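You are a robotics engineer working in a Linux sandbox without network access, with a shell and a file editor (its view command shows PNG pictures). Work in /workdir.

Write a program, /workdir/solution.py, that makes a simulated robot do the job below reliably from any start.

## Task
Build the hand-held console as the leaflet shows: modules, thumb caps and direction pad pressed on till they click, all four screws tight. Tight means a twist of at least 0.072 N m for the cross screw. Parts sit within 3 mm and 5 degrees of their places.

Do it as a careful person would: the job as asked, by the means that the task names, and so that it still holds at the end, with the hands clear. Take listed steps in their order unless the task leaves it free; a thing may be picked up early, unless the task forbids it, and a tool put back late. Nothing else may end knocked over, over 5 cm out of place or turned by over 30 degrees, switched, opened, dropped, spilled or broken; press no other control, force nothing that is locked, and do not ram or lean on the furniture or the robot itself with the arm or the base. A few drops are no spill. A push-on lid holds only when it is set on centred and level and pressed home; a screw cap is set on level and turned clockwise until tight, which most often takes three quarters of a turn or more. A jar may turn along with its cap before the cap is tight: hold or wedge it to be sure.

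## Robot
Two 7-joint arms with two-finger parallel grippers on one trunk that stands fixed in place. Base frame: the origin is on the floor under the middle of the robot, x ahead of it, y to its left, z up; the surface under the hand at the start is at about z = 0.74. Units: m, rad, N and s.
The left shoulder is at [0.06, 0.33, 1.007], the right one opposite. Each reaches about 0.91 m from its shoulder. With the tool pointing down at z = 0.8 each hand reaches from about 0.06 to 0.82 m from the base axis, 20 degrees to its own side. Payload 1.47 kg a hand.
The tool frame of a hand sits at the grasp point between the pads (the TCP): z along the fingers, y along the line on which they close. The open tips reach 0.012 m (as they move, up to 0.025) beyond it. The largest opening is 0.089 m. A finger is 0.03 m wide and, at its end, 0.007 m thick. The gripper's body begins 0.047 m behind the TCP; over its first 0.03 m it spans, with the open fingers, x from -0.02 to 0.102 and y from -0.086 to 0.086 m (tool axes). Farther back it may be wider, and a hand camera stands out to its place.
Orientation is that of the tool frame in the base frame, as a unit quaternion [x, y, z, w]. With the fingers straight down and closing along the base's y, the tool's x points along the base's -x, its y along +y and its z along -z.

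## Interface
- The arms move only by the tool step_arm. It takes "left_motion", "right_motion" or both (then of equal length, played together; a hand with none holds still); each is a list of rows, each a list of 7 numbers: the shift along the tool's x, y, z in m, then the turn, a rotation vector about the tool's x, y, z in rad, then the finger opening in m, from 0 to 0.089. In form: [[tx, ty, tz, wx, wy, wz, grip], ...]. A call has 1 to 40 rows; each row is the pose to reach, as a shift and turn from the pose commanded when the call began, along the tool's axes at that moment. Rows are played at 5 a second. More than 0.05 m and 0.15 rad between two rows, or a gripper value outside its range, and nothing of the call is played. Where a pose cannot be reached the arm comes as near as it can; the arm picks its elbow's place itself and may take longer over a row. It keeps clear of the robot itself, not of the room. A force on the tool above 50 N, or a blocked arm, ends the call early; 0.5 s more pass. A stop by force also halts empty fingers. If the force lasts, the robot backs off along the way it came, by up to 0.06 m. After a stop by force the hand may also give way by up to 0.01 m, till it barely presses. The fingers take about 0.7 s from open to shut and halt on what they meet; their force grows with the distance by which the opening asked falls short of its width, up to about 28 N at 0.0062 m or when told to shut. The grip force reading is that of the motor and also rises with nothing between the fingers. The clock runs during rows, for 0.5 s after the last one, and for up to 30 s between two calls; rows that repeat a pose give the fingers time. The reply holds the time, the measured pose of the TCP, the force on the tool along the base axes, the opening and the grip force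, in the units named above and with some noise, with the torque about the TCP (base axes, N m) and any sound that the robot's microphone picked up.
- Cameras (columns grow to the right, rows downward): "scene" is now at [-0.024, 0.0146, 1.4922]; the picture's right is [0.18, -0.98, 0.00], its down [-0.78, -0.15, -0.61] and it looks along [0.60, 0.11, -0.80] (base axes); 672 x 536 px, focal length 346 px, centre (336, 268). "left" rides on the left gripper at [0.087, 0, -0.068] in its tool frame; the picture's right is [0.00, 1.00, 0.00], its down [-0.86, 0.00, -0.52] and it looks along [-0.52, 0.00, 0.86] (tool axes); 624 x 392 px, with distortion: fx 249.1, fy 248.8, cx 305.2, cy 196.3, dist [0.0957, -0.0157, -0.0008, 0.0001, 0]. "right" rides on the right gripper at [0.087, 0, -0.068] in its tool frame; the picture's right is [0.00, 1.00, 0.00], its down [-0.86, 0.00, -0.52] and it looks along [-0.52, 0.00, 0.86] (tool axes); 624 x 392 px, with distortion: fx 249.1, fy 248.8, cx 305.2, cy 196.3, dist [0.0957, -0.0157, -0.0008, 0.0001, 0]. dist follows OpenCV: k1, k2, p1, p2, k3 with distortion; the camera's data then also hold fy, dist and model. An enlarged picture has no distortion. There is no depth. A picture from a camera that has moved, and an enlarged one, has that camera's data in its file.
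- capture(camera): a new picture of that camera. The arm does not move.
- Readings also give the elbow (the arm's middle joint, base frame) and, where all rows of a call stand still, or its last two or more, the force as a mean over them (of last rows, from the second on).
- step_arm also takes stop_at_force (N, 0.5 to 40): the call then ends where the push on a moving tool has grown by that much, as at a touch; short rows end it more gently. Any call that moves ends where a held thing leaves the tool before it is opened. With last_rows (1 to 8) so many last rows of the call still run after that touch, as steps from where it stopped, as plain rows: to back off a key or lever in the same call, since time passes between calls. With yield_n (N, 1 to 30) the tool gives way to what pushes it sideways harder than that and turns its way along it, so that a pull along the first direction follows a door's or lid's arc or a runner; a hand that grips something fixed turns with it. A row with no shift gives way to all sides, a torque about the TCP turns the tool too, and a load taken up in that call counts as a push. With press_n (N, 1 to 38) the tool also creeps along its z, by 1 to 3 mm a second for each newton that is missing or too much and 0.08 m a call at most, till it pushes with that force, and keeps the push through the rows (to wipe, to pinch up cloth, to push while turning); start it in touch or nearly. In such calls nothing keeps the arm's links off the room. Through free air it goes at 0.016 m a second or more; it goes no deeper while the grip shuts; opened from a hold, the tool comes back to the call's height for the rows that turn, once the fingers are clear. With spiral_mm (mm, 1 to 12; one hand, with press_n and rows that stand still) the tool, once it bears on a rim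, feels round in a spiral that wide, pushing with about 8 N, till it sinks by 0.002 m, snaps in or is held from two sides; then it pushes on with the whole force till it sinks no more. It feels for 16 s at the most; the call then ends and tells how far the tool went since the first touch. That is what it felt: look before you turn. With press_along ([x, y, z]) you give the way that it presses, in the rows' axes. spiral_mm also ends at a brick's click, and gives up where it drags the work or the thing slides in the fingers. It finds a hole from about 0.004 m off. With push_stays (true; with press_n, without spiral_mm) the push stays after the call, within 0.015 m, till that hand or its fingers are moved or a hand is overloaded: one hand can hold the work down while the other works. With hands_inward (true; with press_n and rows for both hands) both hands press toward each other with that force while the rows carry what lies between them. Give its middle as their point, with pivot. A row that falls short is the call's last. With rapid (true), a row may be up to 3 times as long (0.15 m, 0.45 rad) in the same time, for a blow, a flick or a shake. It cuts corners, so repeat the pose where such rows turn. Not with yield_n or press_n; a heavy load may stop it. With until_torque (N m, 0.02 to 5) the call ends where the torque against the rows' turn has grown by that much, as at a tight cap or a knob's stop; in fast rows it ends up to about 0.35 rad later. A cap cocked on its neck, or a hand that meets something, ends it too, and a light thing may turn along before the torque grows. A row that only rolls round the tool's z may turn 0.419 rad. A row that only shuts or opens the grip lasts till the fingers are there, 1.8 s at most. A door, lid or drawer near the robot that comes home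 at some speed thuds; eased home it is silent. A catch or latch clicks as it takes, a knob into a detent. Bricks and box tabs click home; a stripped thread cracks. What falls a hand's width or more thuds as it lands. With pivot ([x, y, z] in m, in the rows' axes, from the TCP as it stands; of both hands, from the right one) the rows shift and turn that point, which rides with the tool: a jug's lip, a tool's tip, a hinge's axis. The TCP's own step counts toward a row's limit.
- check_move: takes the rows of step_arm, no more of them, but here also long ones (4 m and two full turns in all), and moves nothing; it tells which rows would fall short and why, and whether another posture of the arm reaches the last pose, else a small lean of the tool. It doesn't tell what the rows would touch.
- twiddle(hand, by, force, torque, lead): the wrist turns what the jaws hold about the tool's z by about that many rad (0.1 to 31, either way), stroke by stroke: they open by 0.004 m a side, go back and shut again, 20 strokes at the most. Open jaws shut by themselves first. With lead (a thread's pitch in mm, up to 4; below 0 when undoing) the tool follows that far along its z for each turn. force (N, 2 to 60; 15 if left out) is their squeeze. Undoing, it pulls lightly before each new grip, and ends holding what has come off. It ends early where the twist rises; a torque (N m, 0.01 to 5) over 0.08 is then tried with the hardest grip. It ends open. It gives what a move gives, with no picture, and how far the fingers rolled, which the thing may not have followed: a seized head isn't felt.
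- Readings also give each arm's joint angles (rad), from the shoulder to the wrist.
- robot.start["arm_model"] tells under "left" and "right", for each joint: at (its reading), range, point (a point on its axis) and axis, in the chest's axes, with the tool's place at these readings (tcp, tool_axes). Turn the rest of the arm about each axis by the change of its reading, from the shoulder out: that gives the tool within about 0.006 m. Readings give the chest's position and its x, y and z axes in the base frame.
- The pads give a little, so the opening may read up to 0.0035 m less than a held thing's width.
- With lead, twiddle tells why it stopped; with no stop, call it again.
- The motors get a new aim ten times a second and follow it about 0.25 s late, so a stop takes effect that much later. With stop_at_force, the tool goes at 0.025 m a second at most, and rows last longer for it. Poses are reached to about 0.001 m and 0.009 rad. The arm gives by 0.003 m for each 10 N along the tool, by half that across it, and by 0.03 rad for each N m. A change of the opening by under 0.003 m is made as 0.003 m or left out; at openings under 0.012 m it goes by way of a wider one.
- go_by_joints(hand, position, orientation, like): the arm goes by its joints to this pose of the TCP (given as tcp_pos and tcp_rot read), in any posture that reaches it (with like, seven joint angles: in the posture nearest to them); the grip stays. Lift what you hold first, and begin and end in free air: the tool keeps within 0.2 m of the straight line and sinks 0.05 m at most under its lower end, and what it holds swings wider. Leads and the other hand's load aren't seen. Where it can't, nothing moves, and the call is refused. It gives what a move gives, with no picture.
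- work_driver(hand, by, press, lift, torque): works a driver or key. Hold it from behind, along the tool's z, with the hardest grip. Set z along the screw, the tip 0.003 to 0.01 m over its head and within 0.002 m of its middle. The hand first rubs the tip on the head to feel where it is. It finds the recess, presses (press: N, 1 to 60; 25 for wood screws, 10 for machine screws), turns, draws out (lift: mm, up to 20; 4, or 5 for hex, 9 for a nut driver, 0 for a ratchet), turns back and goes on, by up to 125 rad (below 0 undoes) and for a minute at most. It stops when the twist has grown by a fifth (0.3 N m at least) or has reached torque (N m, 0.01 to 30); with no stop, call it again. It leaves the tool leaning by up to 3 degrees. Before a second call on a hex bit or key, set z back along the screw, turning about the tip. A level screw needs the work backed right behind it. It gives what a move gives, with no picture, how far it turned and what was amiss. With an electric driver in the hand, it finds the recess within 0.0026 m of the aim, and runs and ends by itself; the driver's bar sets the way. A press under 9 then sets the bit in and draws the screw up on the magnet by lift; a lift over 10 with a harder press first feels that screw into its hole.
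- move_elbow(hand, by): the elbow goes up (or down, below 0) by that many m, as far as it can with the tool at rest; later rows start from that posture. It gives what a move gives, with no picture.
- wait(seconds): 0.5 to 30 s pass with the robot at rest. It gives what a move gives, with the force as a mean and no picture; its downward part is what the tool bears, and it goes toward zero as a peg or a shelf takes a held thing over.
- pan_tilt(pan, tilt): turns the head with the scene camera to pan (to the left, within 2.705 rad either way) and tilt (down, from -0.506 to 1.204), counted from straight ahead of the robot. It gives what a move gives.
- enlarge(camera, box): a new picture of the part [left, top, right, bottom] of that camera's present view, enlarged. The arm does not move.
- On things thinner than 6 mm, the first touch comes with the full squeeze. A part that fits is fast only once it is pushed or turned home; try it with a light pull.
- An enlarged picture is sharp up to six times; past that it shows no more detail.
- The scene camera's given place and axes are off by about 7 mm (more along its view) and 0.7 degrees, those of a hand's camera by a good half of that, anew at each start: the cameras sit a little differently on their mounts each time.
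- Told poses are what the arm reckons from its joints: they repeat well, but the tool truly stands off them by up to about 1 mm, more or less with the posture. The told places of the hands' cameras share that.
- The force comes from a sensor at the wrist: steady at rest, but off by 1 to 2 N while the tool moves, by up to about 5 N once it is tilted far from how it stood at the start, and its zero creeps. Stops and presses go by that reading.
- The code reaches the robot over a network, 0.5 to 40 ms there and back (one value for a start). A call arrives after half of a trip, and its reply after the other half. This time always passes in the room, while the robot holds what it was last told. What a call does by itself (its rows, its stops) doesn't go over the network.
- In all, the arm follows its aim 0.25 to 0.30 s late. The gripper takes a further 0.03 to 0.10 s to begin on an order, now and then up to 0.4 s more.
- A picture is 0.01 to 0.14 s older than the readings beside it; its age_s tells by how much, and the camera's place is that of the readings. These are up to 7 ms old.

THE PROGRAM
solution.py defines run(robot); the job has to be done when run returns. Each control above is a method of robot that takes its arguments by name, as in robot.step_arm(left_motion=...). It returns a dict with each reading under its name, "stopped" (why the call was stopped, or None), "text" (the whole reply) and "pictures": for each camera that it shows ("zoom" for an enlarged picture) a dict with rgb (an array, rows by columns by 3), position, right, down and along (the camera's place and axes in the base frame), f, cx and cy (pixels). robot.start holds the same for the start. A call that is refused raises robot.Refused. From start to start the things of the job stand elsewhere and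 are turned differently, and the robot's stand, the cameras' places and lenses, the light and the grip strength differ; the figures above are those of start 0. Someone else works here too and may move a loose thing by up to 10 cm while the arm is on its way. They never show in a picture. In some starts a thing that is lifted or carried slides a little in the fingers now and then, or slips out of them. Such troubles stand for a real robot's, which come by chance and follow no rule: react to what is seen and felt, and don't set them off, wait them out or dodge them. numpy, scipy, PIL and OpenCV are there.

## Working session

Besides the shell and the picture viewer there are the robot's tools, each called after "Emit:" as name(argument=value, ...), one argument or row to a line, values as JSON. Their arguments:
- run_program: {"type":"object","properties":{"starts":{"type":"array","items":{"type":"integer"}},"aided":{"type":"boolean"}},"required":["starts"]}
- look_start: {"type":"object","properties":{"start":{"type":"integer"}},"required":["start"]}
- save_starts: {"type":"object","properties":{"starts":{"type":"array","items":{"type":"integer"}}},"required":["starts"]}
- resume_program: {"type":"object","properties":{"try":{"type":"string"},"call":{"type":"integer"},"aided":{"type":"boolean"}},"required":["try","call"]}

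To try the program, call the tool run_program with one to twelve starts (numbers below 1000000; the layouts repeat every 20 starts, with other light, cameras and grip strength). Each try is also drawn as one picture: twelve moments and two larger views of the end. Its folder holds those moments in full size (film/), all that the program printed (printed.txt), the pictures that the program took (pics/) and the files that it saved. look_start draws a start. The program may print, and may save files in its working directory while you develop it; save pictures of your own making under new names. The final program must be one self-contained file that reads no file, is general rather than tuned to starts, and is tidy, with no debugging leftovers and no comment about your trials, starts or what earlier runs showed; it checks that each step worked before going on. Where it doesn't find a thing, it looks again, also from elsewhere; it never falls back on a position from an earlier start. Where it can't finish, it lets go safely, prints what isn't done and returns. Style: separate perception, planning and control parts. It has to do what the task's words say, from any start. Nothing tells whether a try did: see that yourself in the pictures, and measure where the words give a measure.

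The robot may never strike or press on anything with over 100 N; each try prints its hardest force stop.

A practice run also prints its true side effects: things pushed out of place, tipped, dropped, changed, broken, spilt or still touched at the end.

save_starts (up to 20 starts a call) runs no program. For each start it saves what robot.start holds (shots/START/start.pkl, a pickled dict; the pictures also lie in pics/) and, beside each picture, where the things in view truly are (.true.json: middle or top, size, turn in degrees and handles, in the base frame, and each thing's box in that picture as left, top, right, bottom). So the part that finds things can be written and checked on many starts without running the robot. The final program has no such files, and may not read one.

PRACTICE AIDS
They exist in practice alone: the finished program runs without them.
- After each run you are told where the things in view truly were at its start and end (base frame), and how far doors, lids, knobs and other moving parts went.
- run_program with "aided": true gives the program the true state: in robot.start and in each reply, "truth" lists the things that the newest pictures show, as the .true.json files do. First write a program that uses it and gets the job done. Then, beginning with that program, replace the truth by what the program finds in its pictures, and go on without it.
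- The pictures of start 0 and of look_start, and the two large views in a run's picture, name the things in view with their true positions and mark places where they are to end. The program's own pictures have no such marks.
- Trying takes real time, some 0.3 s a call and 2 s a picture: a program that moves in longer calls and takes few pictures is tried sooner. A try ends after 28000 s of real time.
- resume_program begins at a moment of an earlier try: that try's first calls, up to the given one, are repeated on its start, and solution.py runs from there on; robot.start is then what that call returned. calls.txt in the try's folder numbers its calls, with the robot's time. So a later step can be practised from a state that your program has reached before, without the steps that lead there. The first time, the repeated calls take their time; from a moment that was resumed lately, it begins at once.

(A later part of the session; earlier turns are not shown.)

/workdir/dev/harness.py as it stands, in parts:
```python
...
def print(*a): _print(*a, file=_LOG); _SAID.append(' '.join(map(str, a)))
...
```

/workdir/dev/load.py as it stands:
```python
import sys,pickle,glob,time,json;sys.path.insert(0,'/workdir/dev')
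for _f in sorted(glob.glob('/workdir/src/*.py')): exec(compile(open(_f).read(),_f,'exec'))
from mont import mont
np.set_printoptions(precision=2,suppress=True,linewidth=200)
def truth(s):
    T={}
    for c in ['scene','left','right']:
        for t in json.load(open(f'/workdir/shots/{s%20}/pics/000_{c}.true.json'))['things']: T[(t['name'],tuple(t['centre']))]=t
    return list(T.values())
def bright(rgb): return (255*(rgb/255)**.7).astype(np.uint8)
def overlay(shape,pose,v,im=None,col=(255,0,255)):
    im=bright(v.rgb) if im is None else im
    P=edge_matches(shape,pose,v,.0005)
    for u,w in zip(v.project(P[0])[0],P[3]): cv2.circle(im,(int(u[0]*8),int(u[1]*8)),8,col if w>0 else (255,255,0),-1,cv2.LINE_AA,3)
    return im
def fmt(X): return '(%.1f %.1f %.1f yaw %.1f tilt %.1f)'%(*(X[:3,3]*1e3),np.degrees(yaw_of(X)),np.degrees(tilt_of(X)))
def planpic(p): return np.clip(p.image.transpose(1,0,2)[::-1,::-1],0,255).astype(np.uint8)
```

```bash
cd /workdir; cat src/d_survey.py; cat dev/m1.py dev/m5.py dev/fv.py dev/sub.py; ls runs
```

```text
# ======================================================================== perception: finding things

BENCH_LOW, BENCH_HIGH = (0.18, -0.56), (0.98, 0.74)


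def tinted(colours, tint):
    """Which colours, given as shares of the bench's colour, go with a part's tint."""
    red, green, blue = np.moveaxis(colours, -1, 0)
    brightest, dimmest = colours.max(axis=-1), colours.min(axis=-1)
    grey = brightest < 1.22 * dimmest
    return {
        "pale": grey & (blue < 0.985 * green) & (green > 0.8),
        "green": (green > 1.18 * red) & (green > 1.08 * blue),
        "teal": (green > 1.18 * red) & (blue > 1.18 * red) & (green > 0.9 * blue),
        "blue": (blue > 1.2 * red) & (blue > 1.12 * green),
        "red": (red > 1.3 * green) & (green < 1.16 * blue),
        "orange": (red > 1.2 * green) & (green > 1.08 * blue),
        "taped": (red > 1.25 * blue) & (green > 1.2 * blue) & (red < 1.25 * green),
        "dark": (brightest < 1.3 * dimmest) & (green < 0.86),
        "metal": grey,
    }[tint]


def tint_share(shape, pose, views, bench_colours):
    """The share of the part's top, or of the battery's tape, that shows the colour expected of it."""
    steps = np.linspace(-0.42, 0.42, 9)
    spots = np.array([(x, y, 0) for x in steps for y in steps]) * shape.size
    if shape.tint == "taped":
        spots[:, 0] = -0.026 + spots[:, 0] / 12
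    x, y, hx, hy, _, top, is_round = shape.solids.T
    away = np.abs(spots[:, None, :2] - np.c_[x, y])
    over = np.where(is_round > 0, np.linalg.norm(away, axis=2) < 0.9 * hx, (away < np.c_[hx, hy]).all(axis=2))
    spots[:, 2] = (over * top).max(axis=1)
    shares = []
    for view, bench in zip(views, bench_colours):
        pixels = view.project(apply(pose, spots[over.any(axis=1)]))[0]
        pixels = pixels[view.inside(pixels) & ~view.masked(pixels)]
        if len(pixels):
            shares.append(tinted(view.sample(pixels[:, None])[:, 0] / bench, shape.tint))
    return float(np.concatenate(shares).mean()) if shares else 0.0


def bench_colour(view):
    """The commonest colour among the plain, nearly grey parts of a picture."""
    pixels = view.image[::6, ::6].reshape(-1, 3)
    grey = pixels[(pixels.max(axis=1) < 1.25 * pixels.min(axis=1)) & (pixels[:, 1] > 0.75 * np.median(pixels[:, 1]))]
    return np.median(grey if len(grey) else pixels, axis=0)


def rate(shape, result, views):
    """How much a fit looks like the part, from 0 to 1."""
    colour = tint_share(shape, result.pose, views, [bench_colour(view) for view in views])
    return result.quality * float(np.clip(0.3 + colour / 0.5, 0, 1))


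def yaws_for(shape, step):
    if shape.period == 0:
        return np.zeros(1)
    return np.linspace(0, shape.period, int(np.ceil(shape.period * shape.radius / (1.5 * step))), endpoint=False)


def recognise(shape, views, low, high, bases, step, blockers=(), count=3):
    """Fits of the part with its middle between two corners, each with its rating, the best first."""
    rated = []
    leaning = 0.25 if shape is BOARD else 0.01
    for base in bases:
        for _, pose in search(shape, views, low, high, base, step, yaws_for(shape, step), count):
            starts = [pose]
            if shape is BOARD:
                starts += [pose @ shift(z=-0.004) @ turn_x(side * 0.28) for side in (-1, 1)]
            for start in starts:
                result = settle_fit(shape, start, views, 2 * step, leaning, blockers)
                rated.append((rate(shape, result, views), result))
    return sorted(rated, key=lambda entry: -entry[0])


def settle_fit(shape, pose, views, doubt, leaning=0.01, blockers=(), rise=None):
    """Fits a part that lies about `doubt` from the given pose."""
    rise = rise or (0.006 if leaning > 0.05 else 0.0012)
    swing = 1e-4 if shape.period == 0 else 2 * doubt / shape.radius
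    spread = [2 * doubt, 2 * doubt, rise, leaning, leaning, swing]
    pixel = min(np.linalg.norm(view.eye - pose[:3, 3]) / view.focal for view in views)
    last = max(0.4 * MM, 1.5 * pixel)
    reaches = np.geomspace(max(doubt, last) * (2 if leaning > 0.05 else 1), last, 6 if leaning > 0.05 else 4)
    if shape is not LYING_SCREW:
        return fit(shape, pose, views, spread, reaches, blockers)
    result = fit(SCREW, pose @ Screw.LYING, views, [rise, 2 * doubt, 2 * doubt, 0.2, 0.01, 1e-4], reaches, blockers)
    head, axis = result.pose[:3, 3], result.pose[:3, 2]
    result.pose = flat(head[0], head[1], head[2] - Screw.LYING[2, 3], np.arctan2(axis[1], axis[0]))
    return result


def track(shape, pose, views, doubt, blockers=(), rises=(0.0,)):
    """Fits a level part whose place is known to within `doubt` and whose turn is about known."""
    step = max(0.4 * MM, doubt / 12)
    swing = 0 if shape.period == 0 else min(0.3, doubt / shape.radius)
    yaws = yaw_of(pose) + np.linspace(-swing, swing, 2 * int(swing * shape.radius / (2 * step)) + 1)
    found = [entry for rise in rises
             for entry in search(shape, views, pose[:2, 3] - doubt, pose[:2, 3] + doubt, pose[2, 3] + rise, step, yaws, 2)]
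    starts = [pose] + [start for _, start in sorted(found, key=lambda entry: -entry[0])[:3]]
    fits = [settle_fit(shape, start, views, 2 * step, blockers=blockers) for start in starts]
    return max(fits, key=lambda result: result.quality)


def best_turn(shape, pose, views, doubt, leaning, blockers=()):
    """The best fit among the turns at which the part looks nearly the same, with its rating."""
    count = 1 if shape.period < 6 else 4 if shape is PROCESSOR else 2
    fits = [settle_fit(shape, pose @ turn_z(2 * np.pi * k / count), views, doubt, leaning, blockers)
            for k in range(count)]
    return max(((rate(shape, result, views), result) for result in fits), key=lambda entry: entry[0])


def bounds(shape, pose, margin):
    """The corners of a box round the part."""
    signs = np.array(list(itertools.product((-0.5, 0.5), (-0.5, 0.5), (0, 1))))
    return apply(pose, signs * (shape.size + [2 * margin, 2 * margin, 0]))


class Clutter:
    """What lies round a part, from close pictures: sharp edges and colours that are not its own."""

    def __init__(self, views, shape, pose, height):
        reach = shape.radius + 0.03
        self.plan = plan = Plan(views, pose[:2, 3] - reach, pose[:2, 3] + reach, height + 0.004, 0.5 * MM)
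        detail = np.linalg.norm(plan.image - cv2.GaussianBlur(plan.image, (0, 0), 1.5), axis=2)
        colours = plan.image / np.median([bench_colour(view) for view in views], axis=0)
        seen = cv2.erode(plan.valid.astype(np.uint8), disc(9)) > 0
        busy = (detail > max(5.0, 4.5 * np.median(detail[seen]))) | (colours.max(axis=2) > 1.3 * colours.min(axis=2))
        busy &= seen & ~plan.covered_by(shape, pose, 2.5 * MM)
        self.busy = cv2.morphologyEx(busy.astype(np.uint8), cv2.MORPH_CLOSE, disc(9))

    def share(self, points):
        return float(self.busy[self.plan.cells(points)].mean())


class Found:
    """A loose part where it was seen, with what lies round it."""

    def __init__(self, shape, pose, clutter=None):
        self.shape, self.pose, self.clutter = shape, pose, clutter


class Survey:
    """The bench from above: where it is bare, where the leaflet stands and where parts may lie."""

    def __init__(self, views, height, low=BENCH_LOW, high=BENCH_HIGH, step=1.2 * MM):
        self.views, self.height = views, height
        self.plan = plan = Plan(views, low, high, height + 0.004, step)
        xx, yy, _ = plan.tensor()
        self.edge = np.sqrt(xx + yy)
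        colours = plan.image / np.median([bench_colour(view) for view in views], axis=0)
        odd = (colours.max(axis=2) > 1.2 * colours.min(axis=2)) | (colours[..., 1] < 0.66)
        busy = (self.edge > max(3.2, 5 * np.median(self.edge[plan.valid]))) | odd | ~plan.valid
        busy = cv2.morphologyEx(busy.astype(np.uint8), cv2.MORPH_CLOSE, disc(0.009 / step))
        _, labels, stats, _ = cv2.connectedComponentsWithStats(1 - busy, connectivity=4)
        self.bare = labels == 1 + np.argmax(stats[1:, cv2.CC_STAT_AREA]) if len(stats) > 1 else labels < 0
        self.colours = colours

    def leaflet(self):
        found = search(LEAFLET, self.views, (0.68, -0.25), (0.96, 0.4), self.height, 2 * MM,
                       np.radians(np.arange(-4, 4.1, 0.5)), 1)
        return found[0][1] if found and found[0][0] > 0.25 else None

    def front_edge(self):
        middle = np.abs(self.plan.points[:, 0, 1]) < 0.2
        return float(self.plan.points[0, np.argmax(self.bare[middle].mean(axis=0) > 0.5), 0])

    def covered_by(self, shape, pose, margin):
        return self.plan.covered_by(shape, pose, margin)

    def apartness(self, shape, pose):
        """The share of bare bench in a band round the part."""
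        band = self.covered_by(shape, pose, 11 * MM) & ~self.covered_by(shape, pose, 6 * MM)
        return float(self.bare[band].mean()) if band.any() else 0.0

    def room(self, without=(), with_parts=(), margin=6 * MM):
        """For each cell the distance to the nearest thing, leaving some parts out and adding others."""
        bare = self.bare.copy()
        for shape, pose in without:
            bare |= self.covered_by(shape, pose, margin)
        for shape, pose in with_parts:
            bare &= ~self.covered_by(shape, pose, 0)
        return cv2.distanceTransform(bare.astype(np.uint8), cv2.DIST_L2, 5) * self.plan.step

    def windows(self, shape, allowed):
        """Boxes in which the part's middle may lie."""
        step = self.plan.step
        narrow = shape.size[:2].min()
        filled = cv2.erode((~self.bare & self.plan.valid).astype(np.uint8), disc(0.55 * narrow / step)) > 0
        tint = (tinted(self.colours, shape.tint) & ~self.bare).astype(np.float32)
        around = int(2 * shape.radius * (1 if shape.tint == "taped" else 0.5) / step) | 1
        share = cv2.blur(tint, (around, around))
        likely = filled & allowed & (share > (0.02 if shape.tint == "taped" else 0.12))
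        _, _, stats, _ = cv2.connectedComponentsWithStats(likely.astype(np.uint8))
        boxes = [(self.plan.low + step * (s[:2] - 5), self.plan.low + step * (s[:2] + s[2:4] + 5)) for s in stats[1:]]
        return [b for b in boxes if np.prod(b[1] - b[0]) < max(0.012, 12 * shape.size[0] * shape.size[1])]

    def specks(self, allowed):
        """Small grey spots full of edges, as a screw is, the likeliest first."""
        step = self.plan.step
        edge = np.minimum(self.edge, 12)
        mark = cv2.GaussianBlur(edge, (0, 0), 0.003 / step) - 1.5 * cv2.GaussianBlur(edge, (0, 0), 0.008 / step)
        coloured = (self.colours.max(axis=2) > 1.25 * self.colours.min(axis=2)) & self.plan.valid
        dark = cv2.blur(self.colours[..., 1], (7, 7)) < 0.74
        mark[cv2.dilate((coloured | dark).astype(np.uint8), disc(0.009 / step)) > 0] = 0
        near_bare = cv2.blur(self.bare.astype(np.float32), (int(0.034 / step),) * 2)
        mark *= np.clip(near_bare / 0.7, 0, 1) * allowed
        peaks = (mark == cv2.dilate(mark, disc(0.016 / step))) & (mark > 0.6)
        order = np.argsort(-mark[peaks])[:12]
        return [(min(1.0, float(m) / 4), flat(*p[:2], self.height, 0))
                for m, p in zip(mark[peaks][order], self.plan.points[peaks][order])]

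    def candidates(self, shape, allowed):
        """Poses at which the part seems to lie, each with its rating, the best first."""
        if shape is LYING_SCREW:
            return self.specks(allowed)
        step = float(np.clip(shape.radius / 45, 0.8 * MM, 2.5 * MM))
        rated = []
        for low, high in self.windows(shape, allowed):
            views = [view for view in self.views if view.inside(view.project(
                np.array([(x, y, self.height) for x in np.linspace(low[0], high[0], 3) + [-shape.radius, 0, shape.radius]
                          for y in np.linspace(low[1], high[1], 3) + [-shape.radius, 0, shape.radius]]))[0]).any()]
            if views:
                rated += recognise(shape, views, low, high, self.height + shape.rests, step)
        kept = []
        for rating, result in sorted(rated, key=lambda entry: -entry[0]):
            if rating > 0.25 and all(apart(result.pose, pose) > 0.4 * shape.size[:2].min() for _, pose in kept):
                kept.append((rating * min(1.0, 0.55 + 0.6 * self.apartness(shape, result.pose)), result.pose))
        return sorted(kept, key=lambda entry: -entry[0])

def main(robot):
    shop = Workshop(Spy(robot))
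    shop.set_up(); checkpoint(shop, 'setup')
    for k, step in enumerate(INNER_STEPS + OUTER_STEPS):
        shop.install(step); checkpoint(shop, k)
def measure(shop, h, step):
    L = shop.lookout; seat = shop.console.pose @ step.seat
    h.opening = WIDE_OPEN
    views = []
    for slant, yaw in ((0, 0), (0.55, 0), (0.55, 1.5)):
        h.travel(h.raised(looking_at(seat[:3, 3], 0.15, yaw, slant)))
        v = h.photograph(bounds(step.shape, seat, 0.03), most=2); views += v
        if slant == 0: L.sight_console(step.guide, v, 0.012); seat = shop.console.pose @ step.seat
    L.sight_console(step.guide, views, 0.001); seat = shop.console.pose @ step.seat
    r = settle_fit(step.shape, seat, views, 2 * MM, 0.04, shop.console.blockers())
    print('measured', untwist(inverse(seat) @ r.pose) * 1e3, r.quality)
    return r.pose
def main(robot):
    shop = resume(robot, '017*/ck_3.pkl', 299)
    h = shop.hands[1]; step = INNER_STEPS[4]
    pose = measure(shop, h, step)
    h.opening = 0
    tool = levelled(pose) @ shift(0, 0.003, 0.0144 + finger_reach(0)) @ turn_z(np.pi) @ DOWN
    h.travel(shift(z=0.02) @ tool); h.set_fingers(0); h.travel(shift(z=0.003) @ tool); h.feel_down(0.006); h.rest()
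    print('touch', (h.pose[2, 3] - tool[2, 3]) * 1e3)
    for force in (10, 20, 30, 37):
        h.play([np.zeros(6)] * 6, press_n=force, yield_n=1)
        if 'snap' in h.text: break
    for force in (25, 15, 8, 3, 1): h.play([np.zeros(6)] * 5, press_n=force, yield_n=1)
    h.rest(); h.glide(shift(z=0.012) @ h.pose, 3 * MM); h.rise()
    measure(shop, h, step)
exec(open('/workdir/dev/load.py').read())
from PIL import Image
import os
SHAPES = {s.name + ('*' if s is SCREW else ''): s for s in list(globals().values()) if isinstance(s, Shape)}
def load_fits(run):
    run=glob.glob(f'/workdir/runs/{run}*')[0]
    F=pickle.load(open(run+'/fits.pkl','rb'));files=sorted(glob.glob(run+'/pics/*.png'))
    index={}
    for f in files:
        j=json.load(open(f[:-4]+'.json'))
        j=j.get('camera',j) if isinstance(j.get('camera'),dict) else j
        index.setdefault((tuple(np.round(j['position'],4)),round(j['cx'],1),round(j['cy'],1)),[]).append(f)
    def views(entry):
        out=[]
        for n,p,m,c in entry[4]:
            fs=index[(tuple(np.round(p['position'],4)),round(p['cx'],1),round(p['cy'],1))]
            v=View(dict(p,rgb=np.array(Image.open(fs[-1]).convert('RGB'))),m,c);v.n=n;out.append(v)
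        return out
    return F,views
def last_with(F,n): return [e for e in F if any(v[0]==n for v in e[4])]
if __name__=='__main__' and len(sys.argv)>2:
    F,views=load_fits(sys.argv[1]);ims=[]
    for n in map(int,sys.argv[2:]):
        E=last_with(F,n);v=[v for v in views(E[-1]) if v.n==n][0];im=None
        for k,(name,e) in enumerate({e[1]:e for e in E}.items()):
            sh,X=SHAPES[name],e[2]
            if sh is LYING_SCREW: sh,X=SCREW,X@Screw.LYING
            im=overlay(sh,X,v,im,[(255,0,255),(0,255,0),(0,128,255)][k%3])
        cv2.putText(im,str(n),(5,20),0,.6,(255,255,0),2);ims.append(im)
    mont(ims,'/workdir/pics/m.png',2 if len(ims)<5 else 3,1 if len(ims)<5 else .8)
def sub(p,a,b):
    p='/workdir/'+(p if '/' in p else __import__('glob').glob('/workdir/src/'+p+'*')[0][9:])
    s=open(p).read(); assert s.count(a)==1,(p,a,s.count(a)); open(p,'w').write(s.replace(a,b))
def between(p,a,b,new):
    p='/workdir/'+(p if '/' in p else __import__('glob').glob('/workdir/src/'+p+'*')[0][9:])
    s=open(p).read(); assert s.count(a)==1,(p,a,s.count(a)); i=s.index(a); j=s.index(b,i+1) if b else len(s); open(p,'w').write(s[:i]+new+s[j:])
002_start0
003_start0
004_start0
005_start0
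006_start0
007_start10
007_start15
007_start18
007_start3
007_start4
007_start5
007_start7
007_start9
008_start0
009_start0
010_start0
011_start0
012_start0
013_start0
014_start0
015_start0
016_start0
017_start0
018_start0
019_start0
```

View /workdir/start0/pics/000_scene.png

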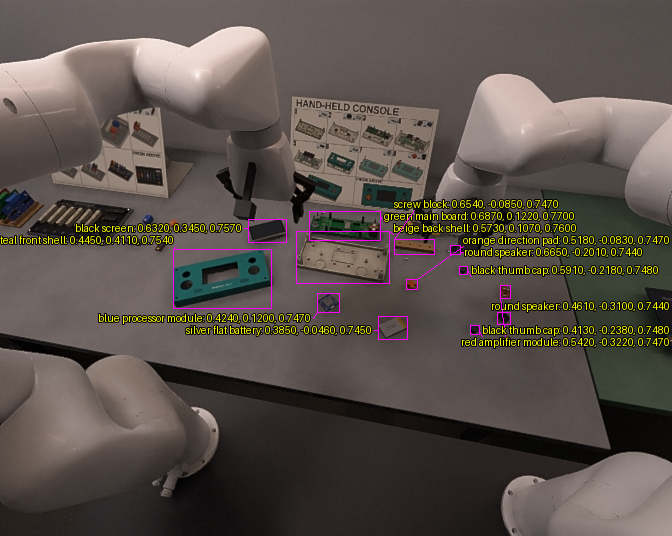

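```bash
cd /workdir; ls runs/017_start0 runs/017_start0/film | head -50; python3 -c "
import json
j=json.load(open('shots/0/pics/000_scene.true.json')) if __import__('os').path.exists('shots/0/pics/000_scene.true.json') else None
for x in (j if isinstance(j,list) else j.get('things',j)): print(x)
" | cut -c1-250; tail -30 runs/017_start0/log.txt | cut -c1-220
```

```text
runs/017_start0:
calls.txt
ck_0.pkl
ck_1.pkl
ck_10.pkl
ck_2.pkl
ck_3.pkl
ck_4.pkl
ck_5.pkl
ck_6.pkl
ck_7.pkl
ck_8.pkl
ck_9.pkl
ck_setup.pkl
film
film.png
fits.pkl
log.txt
pics
printed.txt
solution.py

runs/017_start0/film:
00_0s.png
01_21s.png
02_60s.png
03_89s.png
04_113s.png
05_162s.png
06_201s.png
07_278s.png
08_345s.png
09_426s.png
10_589s.png
11_652s.png
{'name': 'beige back shell', 'centre': [0.573, 0.107, 0.76], 'size': [0.24, 0.11, 0.04], 'yaw': -92.0, 'tilt': 0, 'foot_top_z': [0.74, 0.78], 'box': [296, 231, 389, 283]}
{'name': 'silver flat battery', 'centre': [0.385, -0.046, 0.745], 'size': [0.06, 0.036, 0.009], 'yaw': 127.0, 'tilt': 0, 'foot_top_z': [0.74, 0.749], 'box': [378, 316, 407, 339]}
{'name': 'green main board', 'centre': [0.687, 0.122, 0.77], 'size': [0.204, 0.064, 0.033], 'yaw': -90.0, 'tilt': 0, 'foot_top_z': [0.754, 0.787], 'box': [309, 211, 380, 240]}
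{'name': 'black screen', 'centre': [0.632, 0.345, 0.757], 'size': [0.1, 0.058, 0.006], 'yaw': -59.0, 'tilt': 0, 'foot_top_z': [0.754, 0.76], 'box': [248, 219, 286, 242]}
{'name': 'teal front shell', 'centre': [0.445, 0.411, 0.754], 'size': [0.24, 0.11, 0.029], 'yaw': -63.0, 'tilt': 0, 'foot_top_z': [0.74, 0.769], 'box': [173, 249, 271, 308]}
{'name': 'round speaker', 'centre': [0.665, -0.201, 0.744], 'size': [0.028, 0.028, 0.009], 'yaw': 134.0, 'tilt': 0, 'foot_top_z': [0.74, 0.749], 'box': [450, 245, 460, 254]}
{'name': 'round speaker', 'centre': [0.461, -0.31, 0.744], 'size': [0.028, 0.028, 0.009], 'yaw': 36.0, 'tilt': 0, 'foot_top_z': [0.74, 0.749], 'box': [497, 312, 510, 324]}
{'name': 'blue processor module', 'centre': [0.424, 0.12, 0.747], 'size': [0.04, 0.04, 0.015], 'yaw': -41.0, 'tilt': 0, 'foot_top_z': [0.74, 0.755], 'box': [317, 293, 339, 312]}
{'name': 'red amplifier module', 'centre': [0.542, -0.322, 0.747], 'size': [0.024, 0.034, 0.015], 'yaw': -96.0, 'tilt': 0, 'foot_top_z': [0.74, 0.755], 'box': [500, 285, 510, 298]}
{'name': 'black thumb cap', 'centre': [0.591, -0.218, 0.748], 'size': [0.019, 0.019, 0.016], 'yaw': -160.0, 'tilt': 0, 'foot_top_z': [0.74, 0.756], 'box': [459, 266, 467, 274]}
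{'name': 'black thumb cap', 'centre': [0.413, -0.238, 0.748], 'size': [0.019, 0.019, 0.016], 'yaw': -40.0, 'tilt': 0, 'foot_top_z': [0.74, 0.756], 'box': [470, 325, 479, 334]}
{'name': 'orange direction pad', 'centre': [0.518, -0.083, 0.747], 'size': [0.027, 0.027, 0.014], 'yaw': 12.0, 'tilt': 0, 'foot_top_z': [0.74, 0.754], 'box': [406, 279, 417, 289]}
{'name': 'cross screw', 'centre': [0.656, -0.18, 0.744], 'size': [0.009, 0.009, 0.012], 'yaw': 110.0, 'tilt': 72, 'foot_top_z': [0.736, 0.751]}
{'name': 'cross screw', 'centre': [0.765, -0.036, 0.744], 'size': [0.009, 0.009, 0.012], 'yaw': -73.0, 'tilt': 71, 'foot_top_z': [0.737, 0.75]}
{'name': 'cross screw', 'centre': [0.606, -0.064, 0.744], 'size': [0.009, 0.009, 0.012], 'yaw': 72.0, 'tilt': 71, 'foot_top_z': [0.737, 0.75]}
{'name': 'screw block', 'centre': [0.654, -0.085, 0.747], 'size': [0.11, 0.024, 0.014], 'yaw': -90.0, 'tilt': 0, 'foot_top_z': [0.74, 0.754], 'box': [394, 239, 434, 254]}
  #556 t623 r0.5 go_b r [ 0.58  0.51  0.01  1.68 -0.02  0.95  0.13]  p [550.1  -5.2 854.1] F [ 0.2 -0.2  0.2] M [ 0.01  0.02 -0.01] w18.7 g19  
    fit thumb cap [557] (548.8 -6.1 817.5 yaw 27.1 tilt 0.3) q0.74 s22  moved [-0.06 -0.19 -0.06  4.48 -5.8  -0.04]
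    track front shell [558, 559] (580.4 110.8 755.4 yaw -92.1 tilt 0.3) q0.79 s188  moved [-2.24 -3.25 -0.3   5.03 -1.59 10.93]
  #560 t625 r0.6 step r 3x[ 59.14  -3.13  11.33   1.22   3.25 -13.55  11.  ]  p [601.3  25.3 843. ] F [ 0.2  0.  -0.2] M [-0.01  0.03 -0.01] w18.7 g20  
  #561 t626 r0.5 step r 2x[-0.42  0.86 14.74  2.64 -2.65  2.91 11.  ] {'stop_at_force': 5} p [601.5  23.7 828. ] F [ 0.7 -0.9 -0.3] M [0.13 0.08 0.  ] w18.7 g19  
    fit thumb cap [562] (600.8 22.8 791.6 yaw 28.0 tilt 0.1) q0.82 s25  moved [ 0.04  0.09  0.07 -2.35  1.72 -0.  ]
    settle_fit front shell [558, 559, 563, 564] (580.9 110.8 755.0 yaw -92.5 tilt 0.0) q0.82 s345  moved [-0.06  0.48 -0.37 -1.33 -3.18 -5.72]
  #565 t627 r0.5 step r 2x[-0.17 -1.32  2.84 -7.04  2.12  6.52 11.  ]  p [600.3  24.5 826. ] F [-0.1 -0.2  0.2] M [ 0.03 -0.01 -0.01] w18.7 g20  
  #566 t628 r0.5 step r 2x[ 0.51 -0.06  0.84  4.09 -1.32  0.2  11.  ]  p [600.8  24.8 824.1] F [ 0.2 -0.2 -0.4] M [ 0.02  0.04 -0.01] w18.7 g20  
  #567 t629 r0.4 step r 2x[-0.07 -0.01 -1.06  4.09 -1.32  0.2  11.  ]  p [600.5  25.6 825.8] F [ 0.  -0.1 -0.1] M [ 0.01  0.01 -0.01] w18.7 g20  
> insert right thumb cap (600.0 23.9 812.3 yaw 27.4 tilt 180.0)  [397s]
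  #568 t630 r0.4 step r 2x[ 0.  0.  0.  0.  0.  0. 11.]  p [600.6  25.4 826. ] F [ 0.1 -0.3 -0.2] M [ 0.03  0.02 -0.01] w18.7 g20  
  #569 t635 r3.3 step r 24x[ 0.04  0.   14.34  0.    0.    0.   11.  ] {'stop_at_force': 3.0} p [600.6  24.9 814.2] F [ 0.2 -0.4  1. ] M [ 0.01  0.04 -0.01] w18.7 g19 stopped in row 24 (right hand): the force on the tool
  #570 t636 r0.8 step r 2x[ 0.  0.  0.  0.  0.  0. 11.]  p [600.6  24.9 814.2] F [ 0.2 -0.6  0.5] M [0.04 0.05 0.  ] w18.7 g19  
short by 1.04
  #571 t638 r2.0 step r 8x[ 0.  0.  0.  0.  0.  0. 11.] {'press_n': 10} p [602.1  25.  813. ] F [-2.7 -2.6  9.6] M [-0.08  0.1   0.01] w18.7 g19 heard: snap 
short by -0.16
  #572 t641 r2.7 step r 8x[ 0.  0.  0.  0.  0.  0. 11.] {'press_n': 20} p [603.9  26.5 808.6] F [-4.5 -4.3 19.8] M [-0.06  0.21  0.02] w18.7 g28  
short by -4.56
  #573 t643 r2.5 step r 8x[ 0.  0.  0.  0.  0.  0. 11.] {'press_n': 30} p [605.2  27.1 808.6] F [-7.7 -6.  30.1] M [-0.08  0.37  0.09] w18.7 g28  
short by -4.56
  #574 t645 r2.0 step r 2x[ 0.  0.  0.  0.  0.  0. 26.]  p [605.6  27.1 809.1] F [ 0.5 -0.3  0.6] M [-0.02  0.05 -0.01] w26.4 g0  
  #575 t647 r2.3 step r 4x[  0.2   -0.04 -12.     0.     0.     0.    26.  ]  p [604.3  27.6 807.7] F [2.5 1.5 9.7] M [ 0.09  0.05 -0.08] w26.4 g0  
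  #576 t648 r0.9 step r 2x[  0.28  -0.02 -24.19   0.     0.     0.    26.  ]  p [601.3  25.7 822.7] F [ 0.2 -0.1 -0.4] M [0.01 0.05 0.  ] w26.0 g0  
  #577 t650 r0.3 step r 1x[ -0.02   0.03 -15.     0.     0.     0.    89.  ]  p [601.5  25.9 837.5] F [ 0.5 -0.2 -0.3] M [ 0.02  0.08 -0.01] w88.9 g0  
  #580 t652 r0.5 step r 3x[-70.18  -0.13  -0.77   0.84  -3.87   0.08  89.  ]  p [539.6  -5.7 838.7] F [-0.1 -0.2  0. ] M [ 0.01  0.   -0.02] w88.9 g0  
    settle_fit thumb cap [578, 579, 581, 582] (601.3 24.5 775.7 yaw 27.7 tilt 0.0) q0.77 s92  moved [ 1.46  0.34 -0.89  5.5   1.09 -0.01]
    settle_fit front shell [578, 579, 581, 582] (582.2 111.8 754.4 yaw -92.5 tilt 0.0) q0.83 s371  moved [-1.02  1.28 -0.62 -4.35  4.69 -1.19]
seated thumb cap [ 0.38  1.19  0.04 -0.74 -0.32  1.18] 0.77 0.83
CHECKPOINT 10 call 582
```

View /workdir/runs/017_start0/film.png

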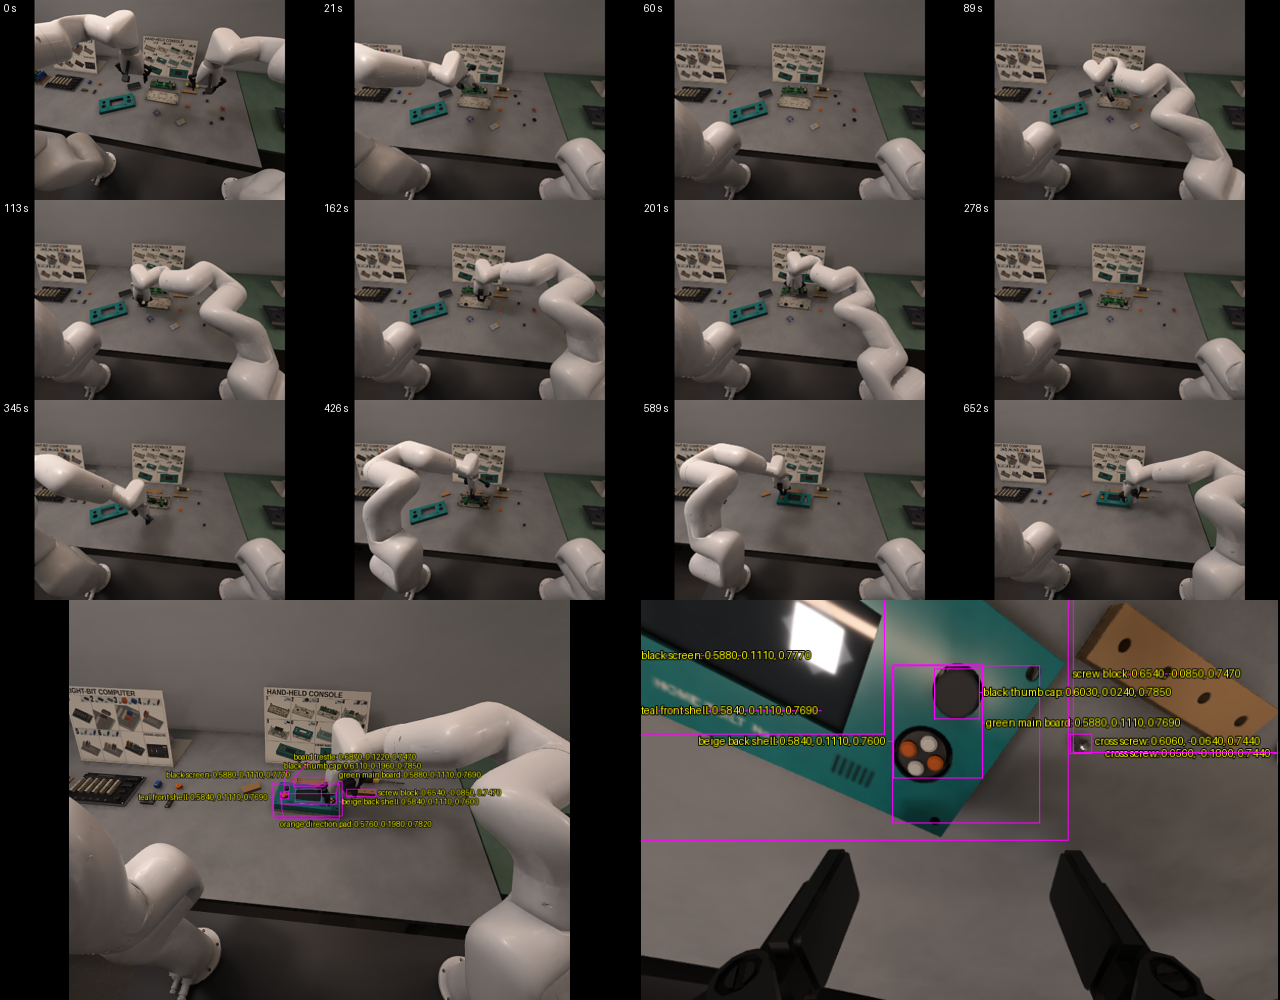

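```bash
cd /workdir; cat runs/017_start0/printed.txt | tail -40 | cut -c1-250; python3 - <<'E'
import json,glob
for s in range(20):
    f=sorted(glob.glob(f'shots/{s}/pics/*.true.json'))
    S={}
    for g in f:
        j=json.load(open(g)); j=j if isinstance(j,list) else j.get('things',j)
        for x in j:
            if 'screw' in x['name']: S[(x['name'],tuple(x['centre']))]=(x['yaw'],x['tilt'])
    print(s,[ (k[0][:9] if 'cross screw'!=k[0] else 's',k[1][:2],round(k[1][2],3),v) for k,v in S.items()])
E
```

```text
short by -0.05
seated speaker [ 0.3  -0.04  0.43  3.13 -0.15  2.79] 0.76 0.65
short by 1.2
seated speaker [ 0.33 -0.74 -0.    5.62 -0.41 -0.17] 0.94 0.82
short by -0.06
seated battery [  0.43  -0.06   1.55 -35.29   1.07  -2.75] 0.89 0.85
short by -0.44
seated main board [-0.3   0.35 -0.05  1.51  0.15 -0.95] 0.86 0.92
short by 6.05
short by 5.35
short by 3.75
short by 1.95
seated amplifier module [ -0.56  -0.34   2.54  -7.66 -46.55 -19.26] 0.28 0.28
short by 6.29
short by 4.39
short by 0.79
short by 0.29
seated processor module [-0.6  -0.78  1.   -6.48 48.31  4.2 ] 0.5 0.29
short by 2.15
seated screen [ 0.06 -0.31  0.63 -4.19 49.62  5.63] 0.88 0.79
short by 4.55
seated front shell [  0.23  -0.02   1.84   1.75 -15.9    2.01] 0.91 0.0
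short by 0.69
short by 0.39
short by -1.21
short by -1.51
seated direction pad [-1.8  -0.31  0.8   7.97 13.32 -5.07] 0.37 0.83
short by 2.92
short by 1.42
short by -2.88
short by -3.08
seated thumb cap [ 0.05 -0.62  0.54  5.31  1.15  2.87] 0.71 0.83
short by 1.04
short by -0.16
short by -4.56
short by -4.56
seated thumb cap [ 0.38  1.19  0.04 -0.74 -0.32  1.18] 0.77 0.83
0 [('s', (0.656, -0.18), 0.744, (110.0, 72)), ('s', (0.765, -0.036), 0.744, (-73.0, 71)), ('s', (0.606, -0.064), 0.744, (72.0, 71)), ('screw blo', (0.654, -0.085), 0.747, (-90.0, 0))]
1 [('s', (0.551, -0.082), 0.744, (-97.0, 72)), ('s', (0.48, -0.227), 0.744, (-100.0, 71)), ('s', (0.529, 0.033), 0.744, (-155.0, 71)), ('s', (0.637, -0.329), 0.744, (-132.0, 71))]
2 [('s', (0.482, -0.2), 0.744, (9.0, 71)), ('s', (0.6, 0.158), 0.744, (68.0, 71)), ('s', (0.705, -0.066), 0.744, (133.0, 71)), ('s', (0.603, -0.321), 0.744, (-145.0, 71))]
3 [('s', (0.573, 0.0), 0.744, (-159.0, 71)), ('s', (0.391, -0.133), 0.744, (-172.0, 71)), ('s', (0.73, 0.256), 0.744, (-138.0, 71)), ('s', (0.439, -0.089), 0.744, (-147.0, 71))]
4 [('s', (0.431, -0.231), 0.744, (53.0, 71)), ('s', (0.427, 0.044), 0.744, (-178.0, 72)), ('s', (0.62, 0.07), 0.744, (159.0, 71)), ('s', (0.548, 0.154), 0.744, (-133.0, 72))]
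5 [('s', (0.751, -0.172), 0.744, (-15.0, 71)), ('s', (0.807, -0.102), 0.744, (65.0, 71)), ('s', (0.394, -0.247), 0.744, (-55.0, 71)), ('s', (0.527, -0.373), 0.744, (96.0, 71))]
6 [('s', (0.742, 0.075), 0.744, (-19.0, 71)), ('s', (0.483, -0.184), 0.744, (74.0, 71)), ('s', (0.373, -0.106), 0.744, (165.0, 71)), ('s', (0.465, -0.151), 0.744, (-107.0, 72))]
7 [('s', (0.357, -0.036), 0.744, (155.0, 71)), ('s', (0.408, 0.117), 0.744, (131.0, 71)), ('s', (0.51, 0.12), 0.744, (-72.0, 71)), ('s', (0.529, -0.318), 0.744, (-135.0, 71))]
8 [('s', (0.707, -0.33), 0.744, (129.0, 71)), ('s', (0.423, -0.174), 0.744, (-19.0, 71)), ('s', (0.607, -0.106), 0.744, (37.0, 71)), ('s', (0.499, -0.035), 0.744, (-74.0, 71))]
9 [('s', (0.819, -0.349), 0.744, (17.0, 71)), ('s', (0.529, -0.044), 0.744, (71.0, 71)), ('s', (0.585, -0.353), 0.744, (-91.0, 72)), ('s', (0.388, -0.134), 0.744, (-83.0, 71))]
10 [('s', (0.651, 0.007), 0.744, (-11.0, 71)), ('s', (0.353, -0.126), 0.744, (-72.0, 71)), ('s', (0.635, -0.22), 0.744, (-107.0, 71)), ('s', (0.591, -0.112), 0.744, (-23.0, 71))]
11 [('s', (0.575, -0.241), 0.744, (-78.0, 71)), ('s', (0.739, -0.059), 0.744, (111.0, 71)), ('s', (0.543, -0.059), 0.744, (-167.0, 71)), ('s', (0.425, -0.251), 0.744, (127.0, 71))]
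12 [('s', (0.439, -0.368), 0.744, (-100.0, 72)), ('s', (0.551, -0.117), 0.744, (-85.0, 71)), ('s', (0.473, -0.04), 0.744, (-140.0, 72)), ('s', (0.432, -0.037), 0.744, (152.0, 71))]
13 [('s', (0.424, 0.106), 0.744, (108.0, 71)), ('s', (0.71, -0.194), 0.744, (-3.0, 71)), ('s', (0.594, -0.242), 0.744, (24.0, 71)), ('s', (0.554, -0.104), 0.744, (-143.0, 72))]
14 [('s', (0.477, -0.301), 0.744, (-145.0, 72)), ('s', (0.671, 0.206), 0.744, (73.0, 71)), ('s', (0.65, -0.291), 0.744, (177.0, 71)), ('s', (0.634, -0.218), 0.744, (127.0, 71))]
15 [('s', (0.523, -0.088), 0.744, (-89.0, 72)), ('s', (0.561, 0.032), 0.744, (47.0, 71)), ('s', (0.386, -0.306), 0.744, (-83.0, 71)), ('s', (0.348, -0.27), 0.744, (-88.0, 71))]
16 [('s', (0.631, -0.203), 0.744, (-169.0, 72)), ('s', (0.542, -0.009), 0.744, (-120.0, 71)), ('s', (0.562, -0.282), 0.744, (21.0, 71)), ('s', (0.766, -0.432), 0.744, (-170.0, 71))]
17 [('s', (0.511, -0.189), 0.744, (-27.0, 71)), ('s', (0.572, -0.236), 0.744, (119.0, 71)), ('s', (0.482, -0.28), 0.744, (-167.0, 72)), ('s', (0.447, -0.109), 0.744, (155.0, 71))]
18 [('s', (0.589, 0.156), 0.744, (152.0, 71)), ('s', (0.684, -0.163), 0.744, (-89.0, 72)), ('s', (0.62, -0.137), 0.744, (-156.0, 72)), ('s', (0.64, -0.063), 0.744, (162.0, 71))]
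19 [('s', (0.51, -0.104), 0.744, (78.0, 71)), ('s', (0.443, -0.153), 0.744, (-163.0, 72)), ('s', (0.664, 0.049), 0.744, (62.0, 71)), ('s', (0.65, -0.014), 0.744, (33.0, 71))]
```

```bash
cd /workdir; ls pics | head -50; ls runs/002_start0/pics | head -40; cat dev/load.py dev/mont.py
```

```text
leaf.png
m.png
m2.png
000_left.json
000_left.png
000_right.json
000_right.png
000_scene.json
000_scene.png
001_zoom.json
001_zoom.png
002_zoom.json
002_zoom.png
003_zoom.json
003_zoom.png
004_zoom.json
004_zoom.png
005_zoom.json
005_zoom.png
import sys,pickle,glob,time,json;sys.path.insert(0,'/workdir/dev')
for _f in sorted(glob.glob('/workdir/src/*.py')): exec(compile(open(_f).read(),_f,'exec'))
from mont import mont
np.set_printoptions(precision=2,suppress=True,linewidth=200)
def truth(s):
    T={}
    for c in ['scene','left','right']:
        for t in json.load(open(f'/workdir/shots/{s%20}/pics/000_{c}.true.json'))['things']: T[(t['name'],tuple(t['centre']))]=t
    return list(T.values())
def bright(rgb): return (255*(rgb/255)**.7).astype(np.uint8)
def overlay(shape,pose,v,im=None,col=(255,0,255)):
    im=bright(v.rgb) if im is None else im
    P=edge_matches(shape,pose,v,.0005)
    for u,w in zip(v.project(P[0])[0],P[3]): cv2.circle(im,(int(u[0]*8),int(u[1]*8)),8,col if w>0 else (255,255,0),-1,cv2.LINE_AA,3)
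    return im
def fmt(X): return '(%.1f %.1f %.1f yaw %.1f tilt %.1f)'%(*(X[:3,3]*1e3),np.degrees(yaw_of(X)),np.degrees(tilt_of(X)))
def planpic(p): return np.clip(p.image.transpose(1,0,2)[::-1,::-1],0,255).astype(np.uint8)
import sys,glob
from PIL import Image
def mont(files,out,cols=2,scale=1.0,gain=1.0):
    ims=[Image.open(f).convert('RGB') if isinstance(f,str) else Image.fromarray(f) for f in files]
    w=int(max(i.width for i in ims)*scale);h=int(max(i.height for i in ims)*scale)
    M=Image.new('RGB',(w*cols,h*((len(ims)+cols-1)//cols)))
    for k,i in enumerate(ims):
        if scale!=1: i=i.resize((int(i.width*scale),int(i.height*scale)),Image.LANCZOS)
        if gain!=1: i=i.point(lambda v:int(255*(v/255)**(1/gain)))
        M.paste(i,((k%cols)*w,(k//cols)*h))
    M.save(out)
if __name__=='__main__':
    mont(sys.argv[4:],'/workdir/pics/m.png',int(sys.argv[1]),float(sys.argv[2]),float(sys.argv[3]))
```

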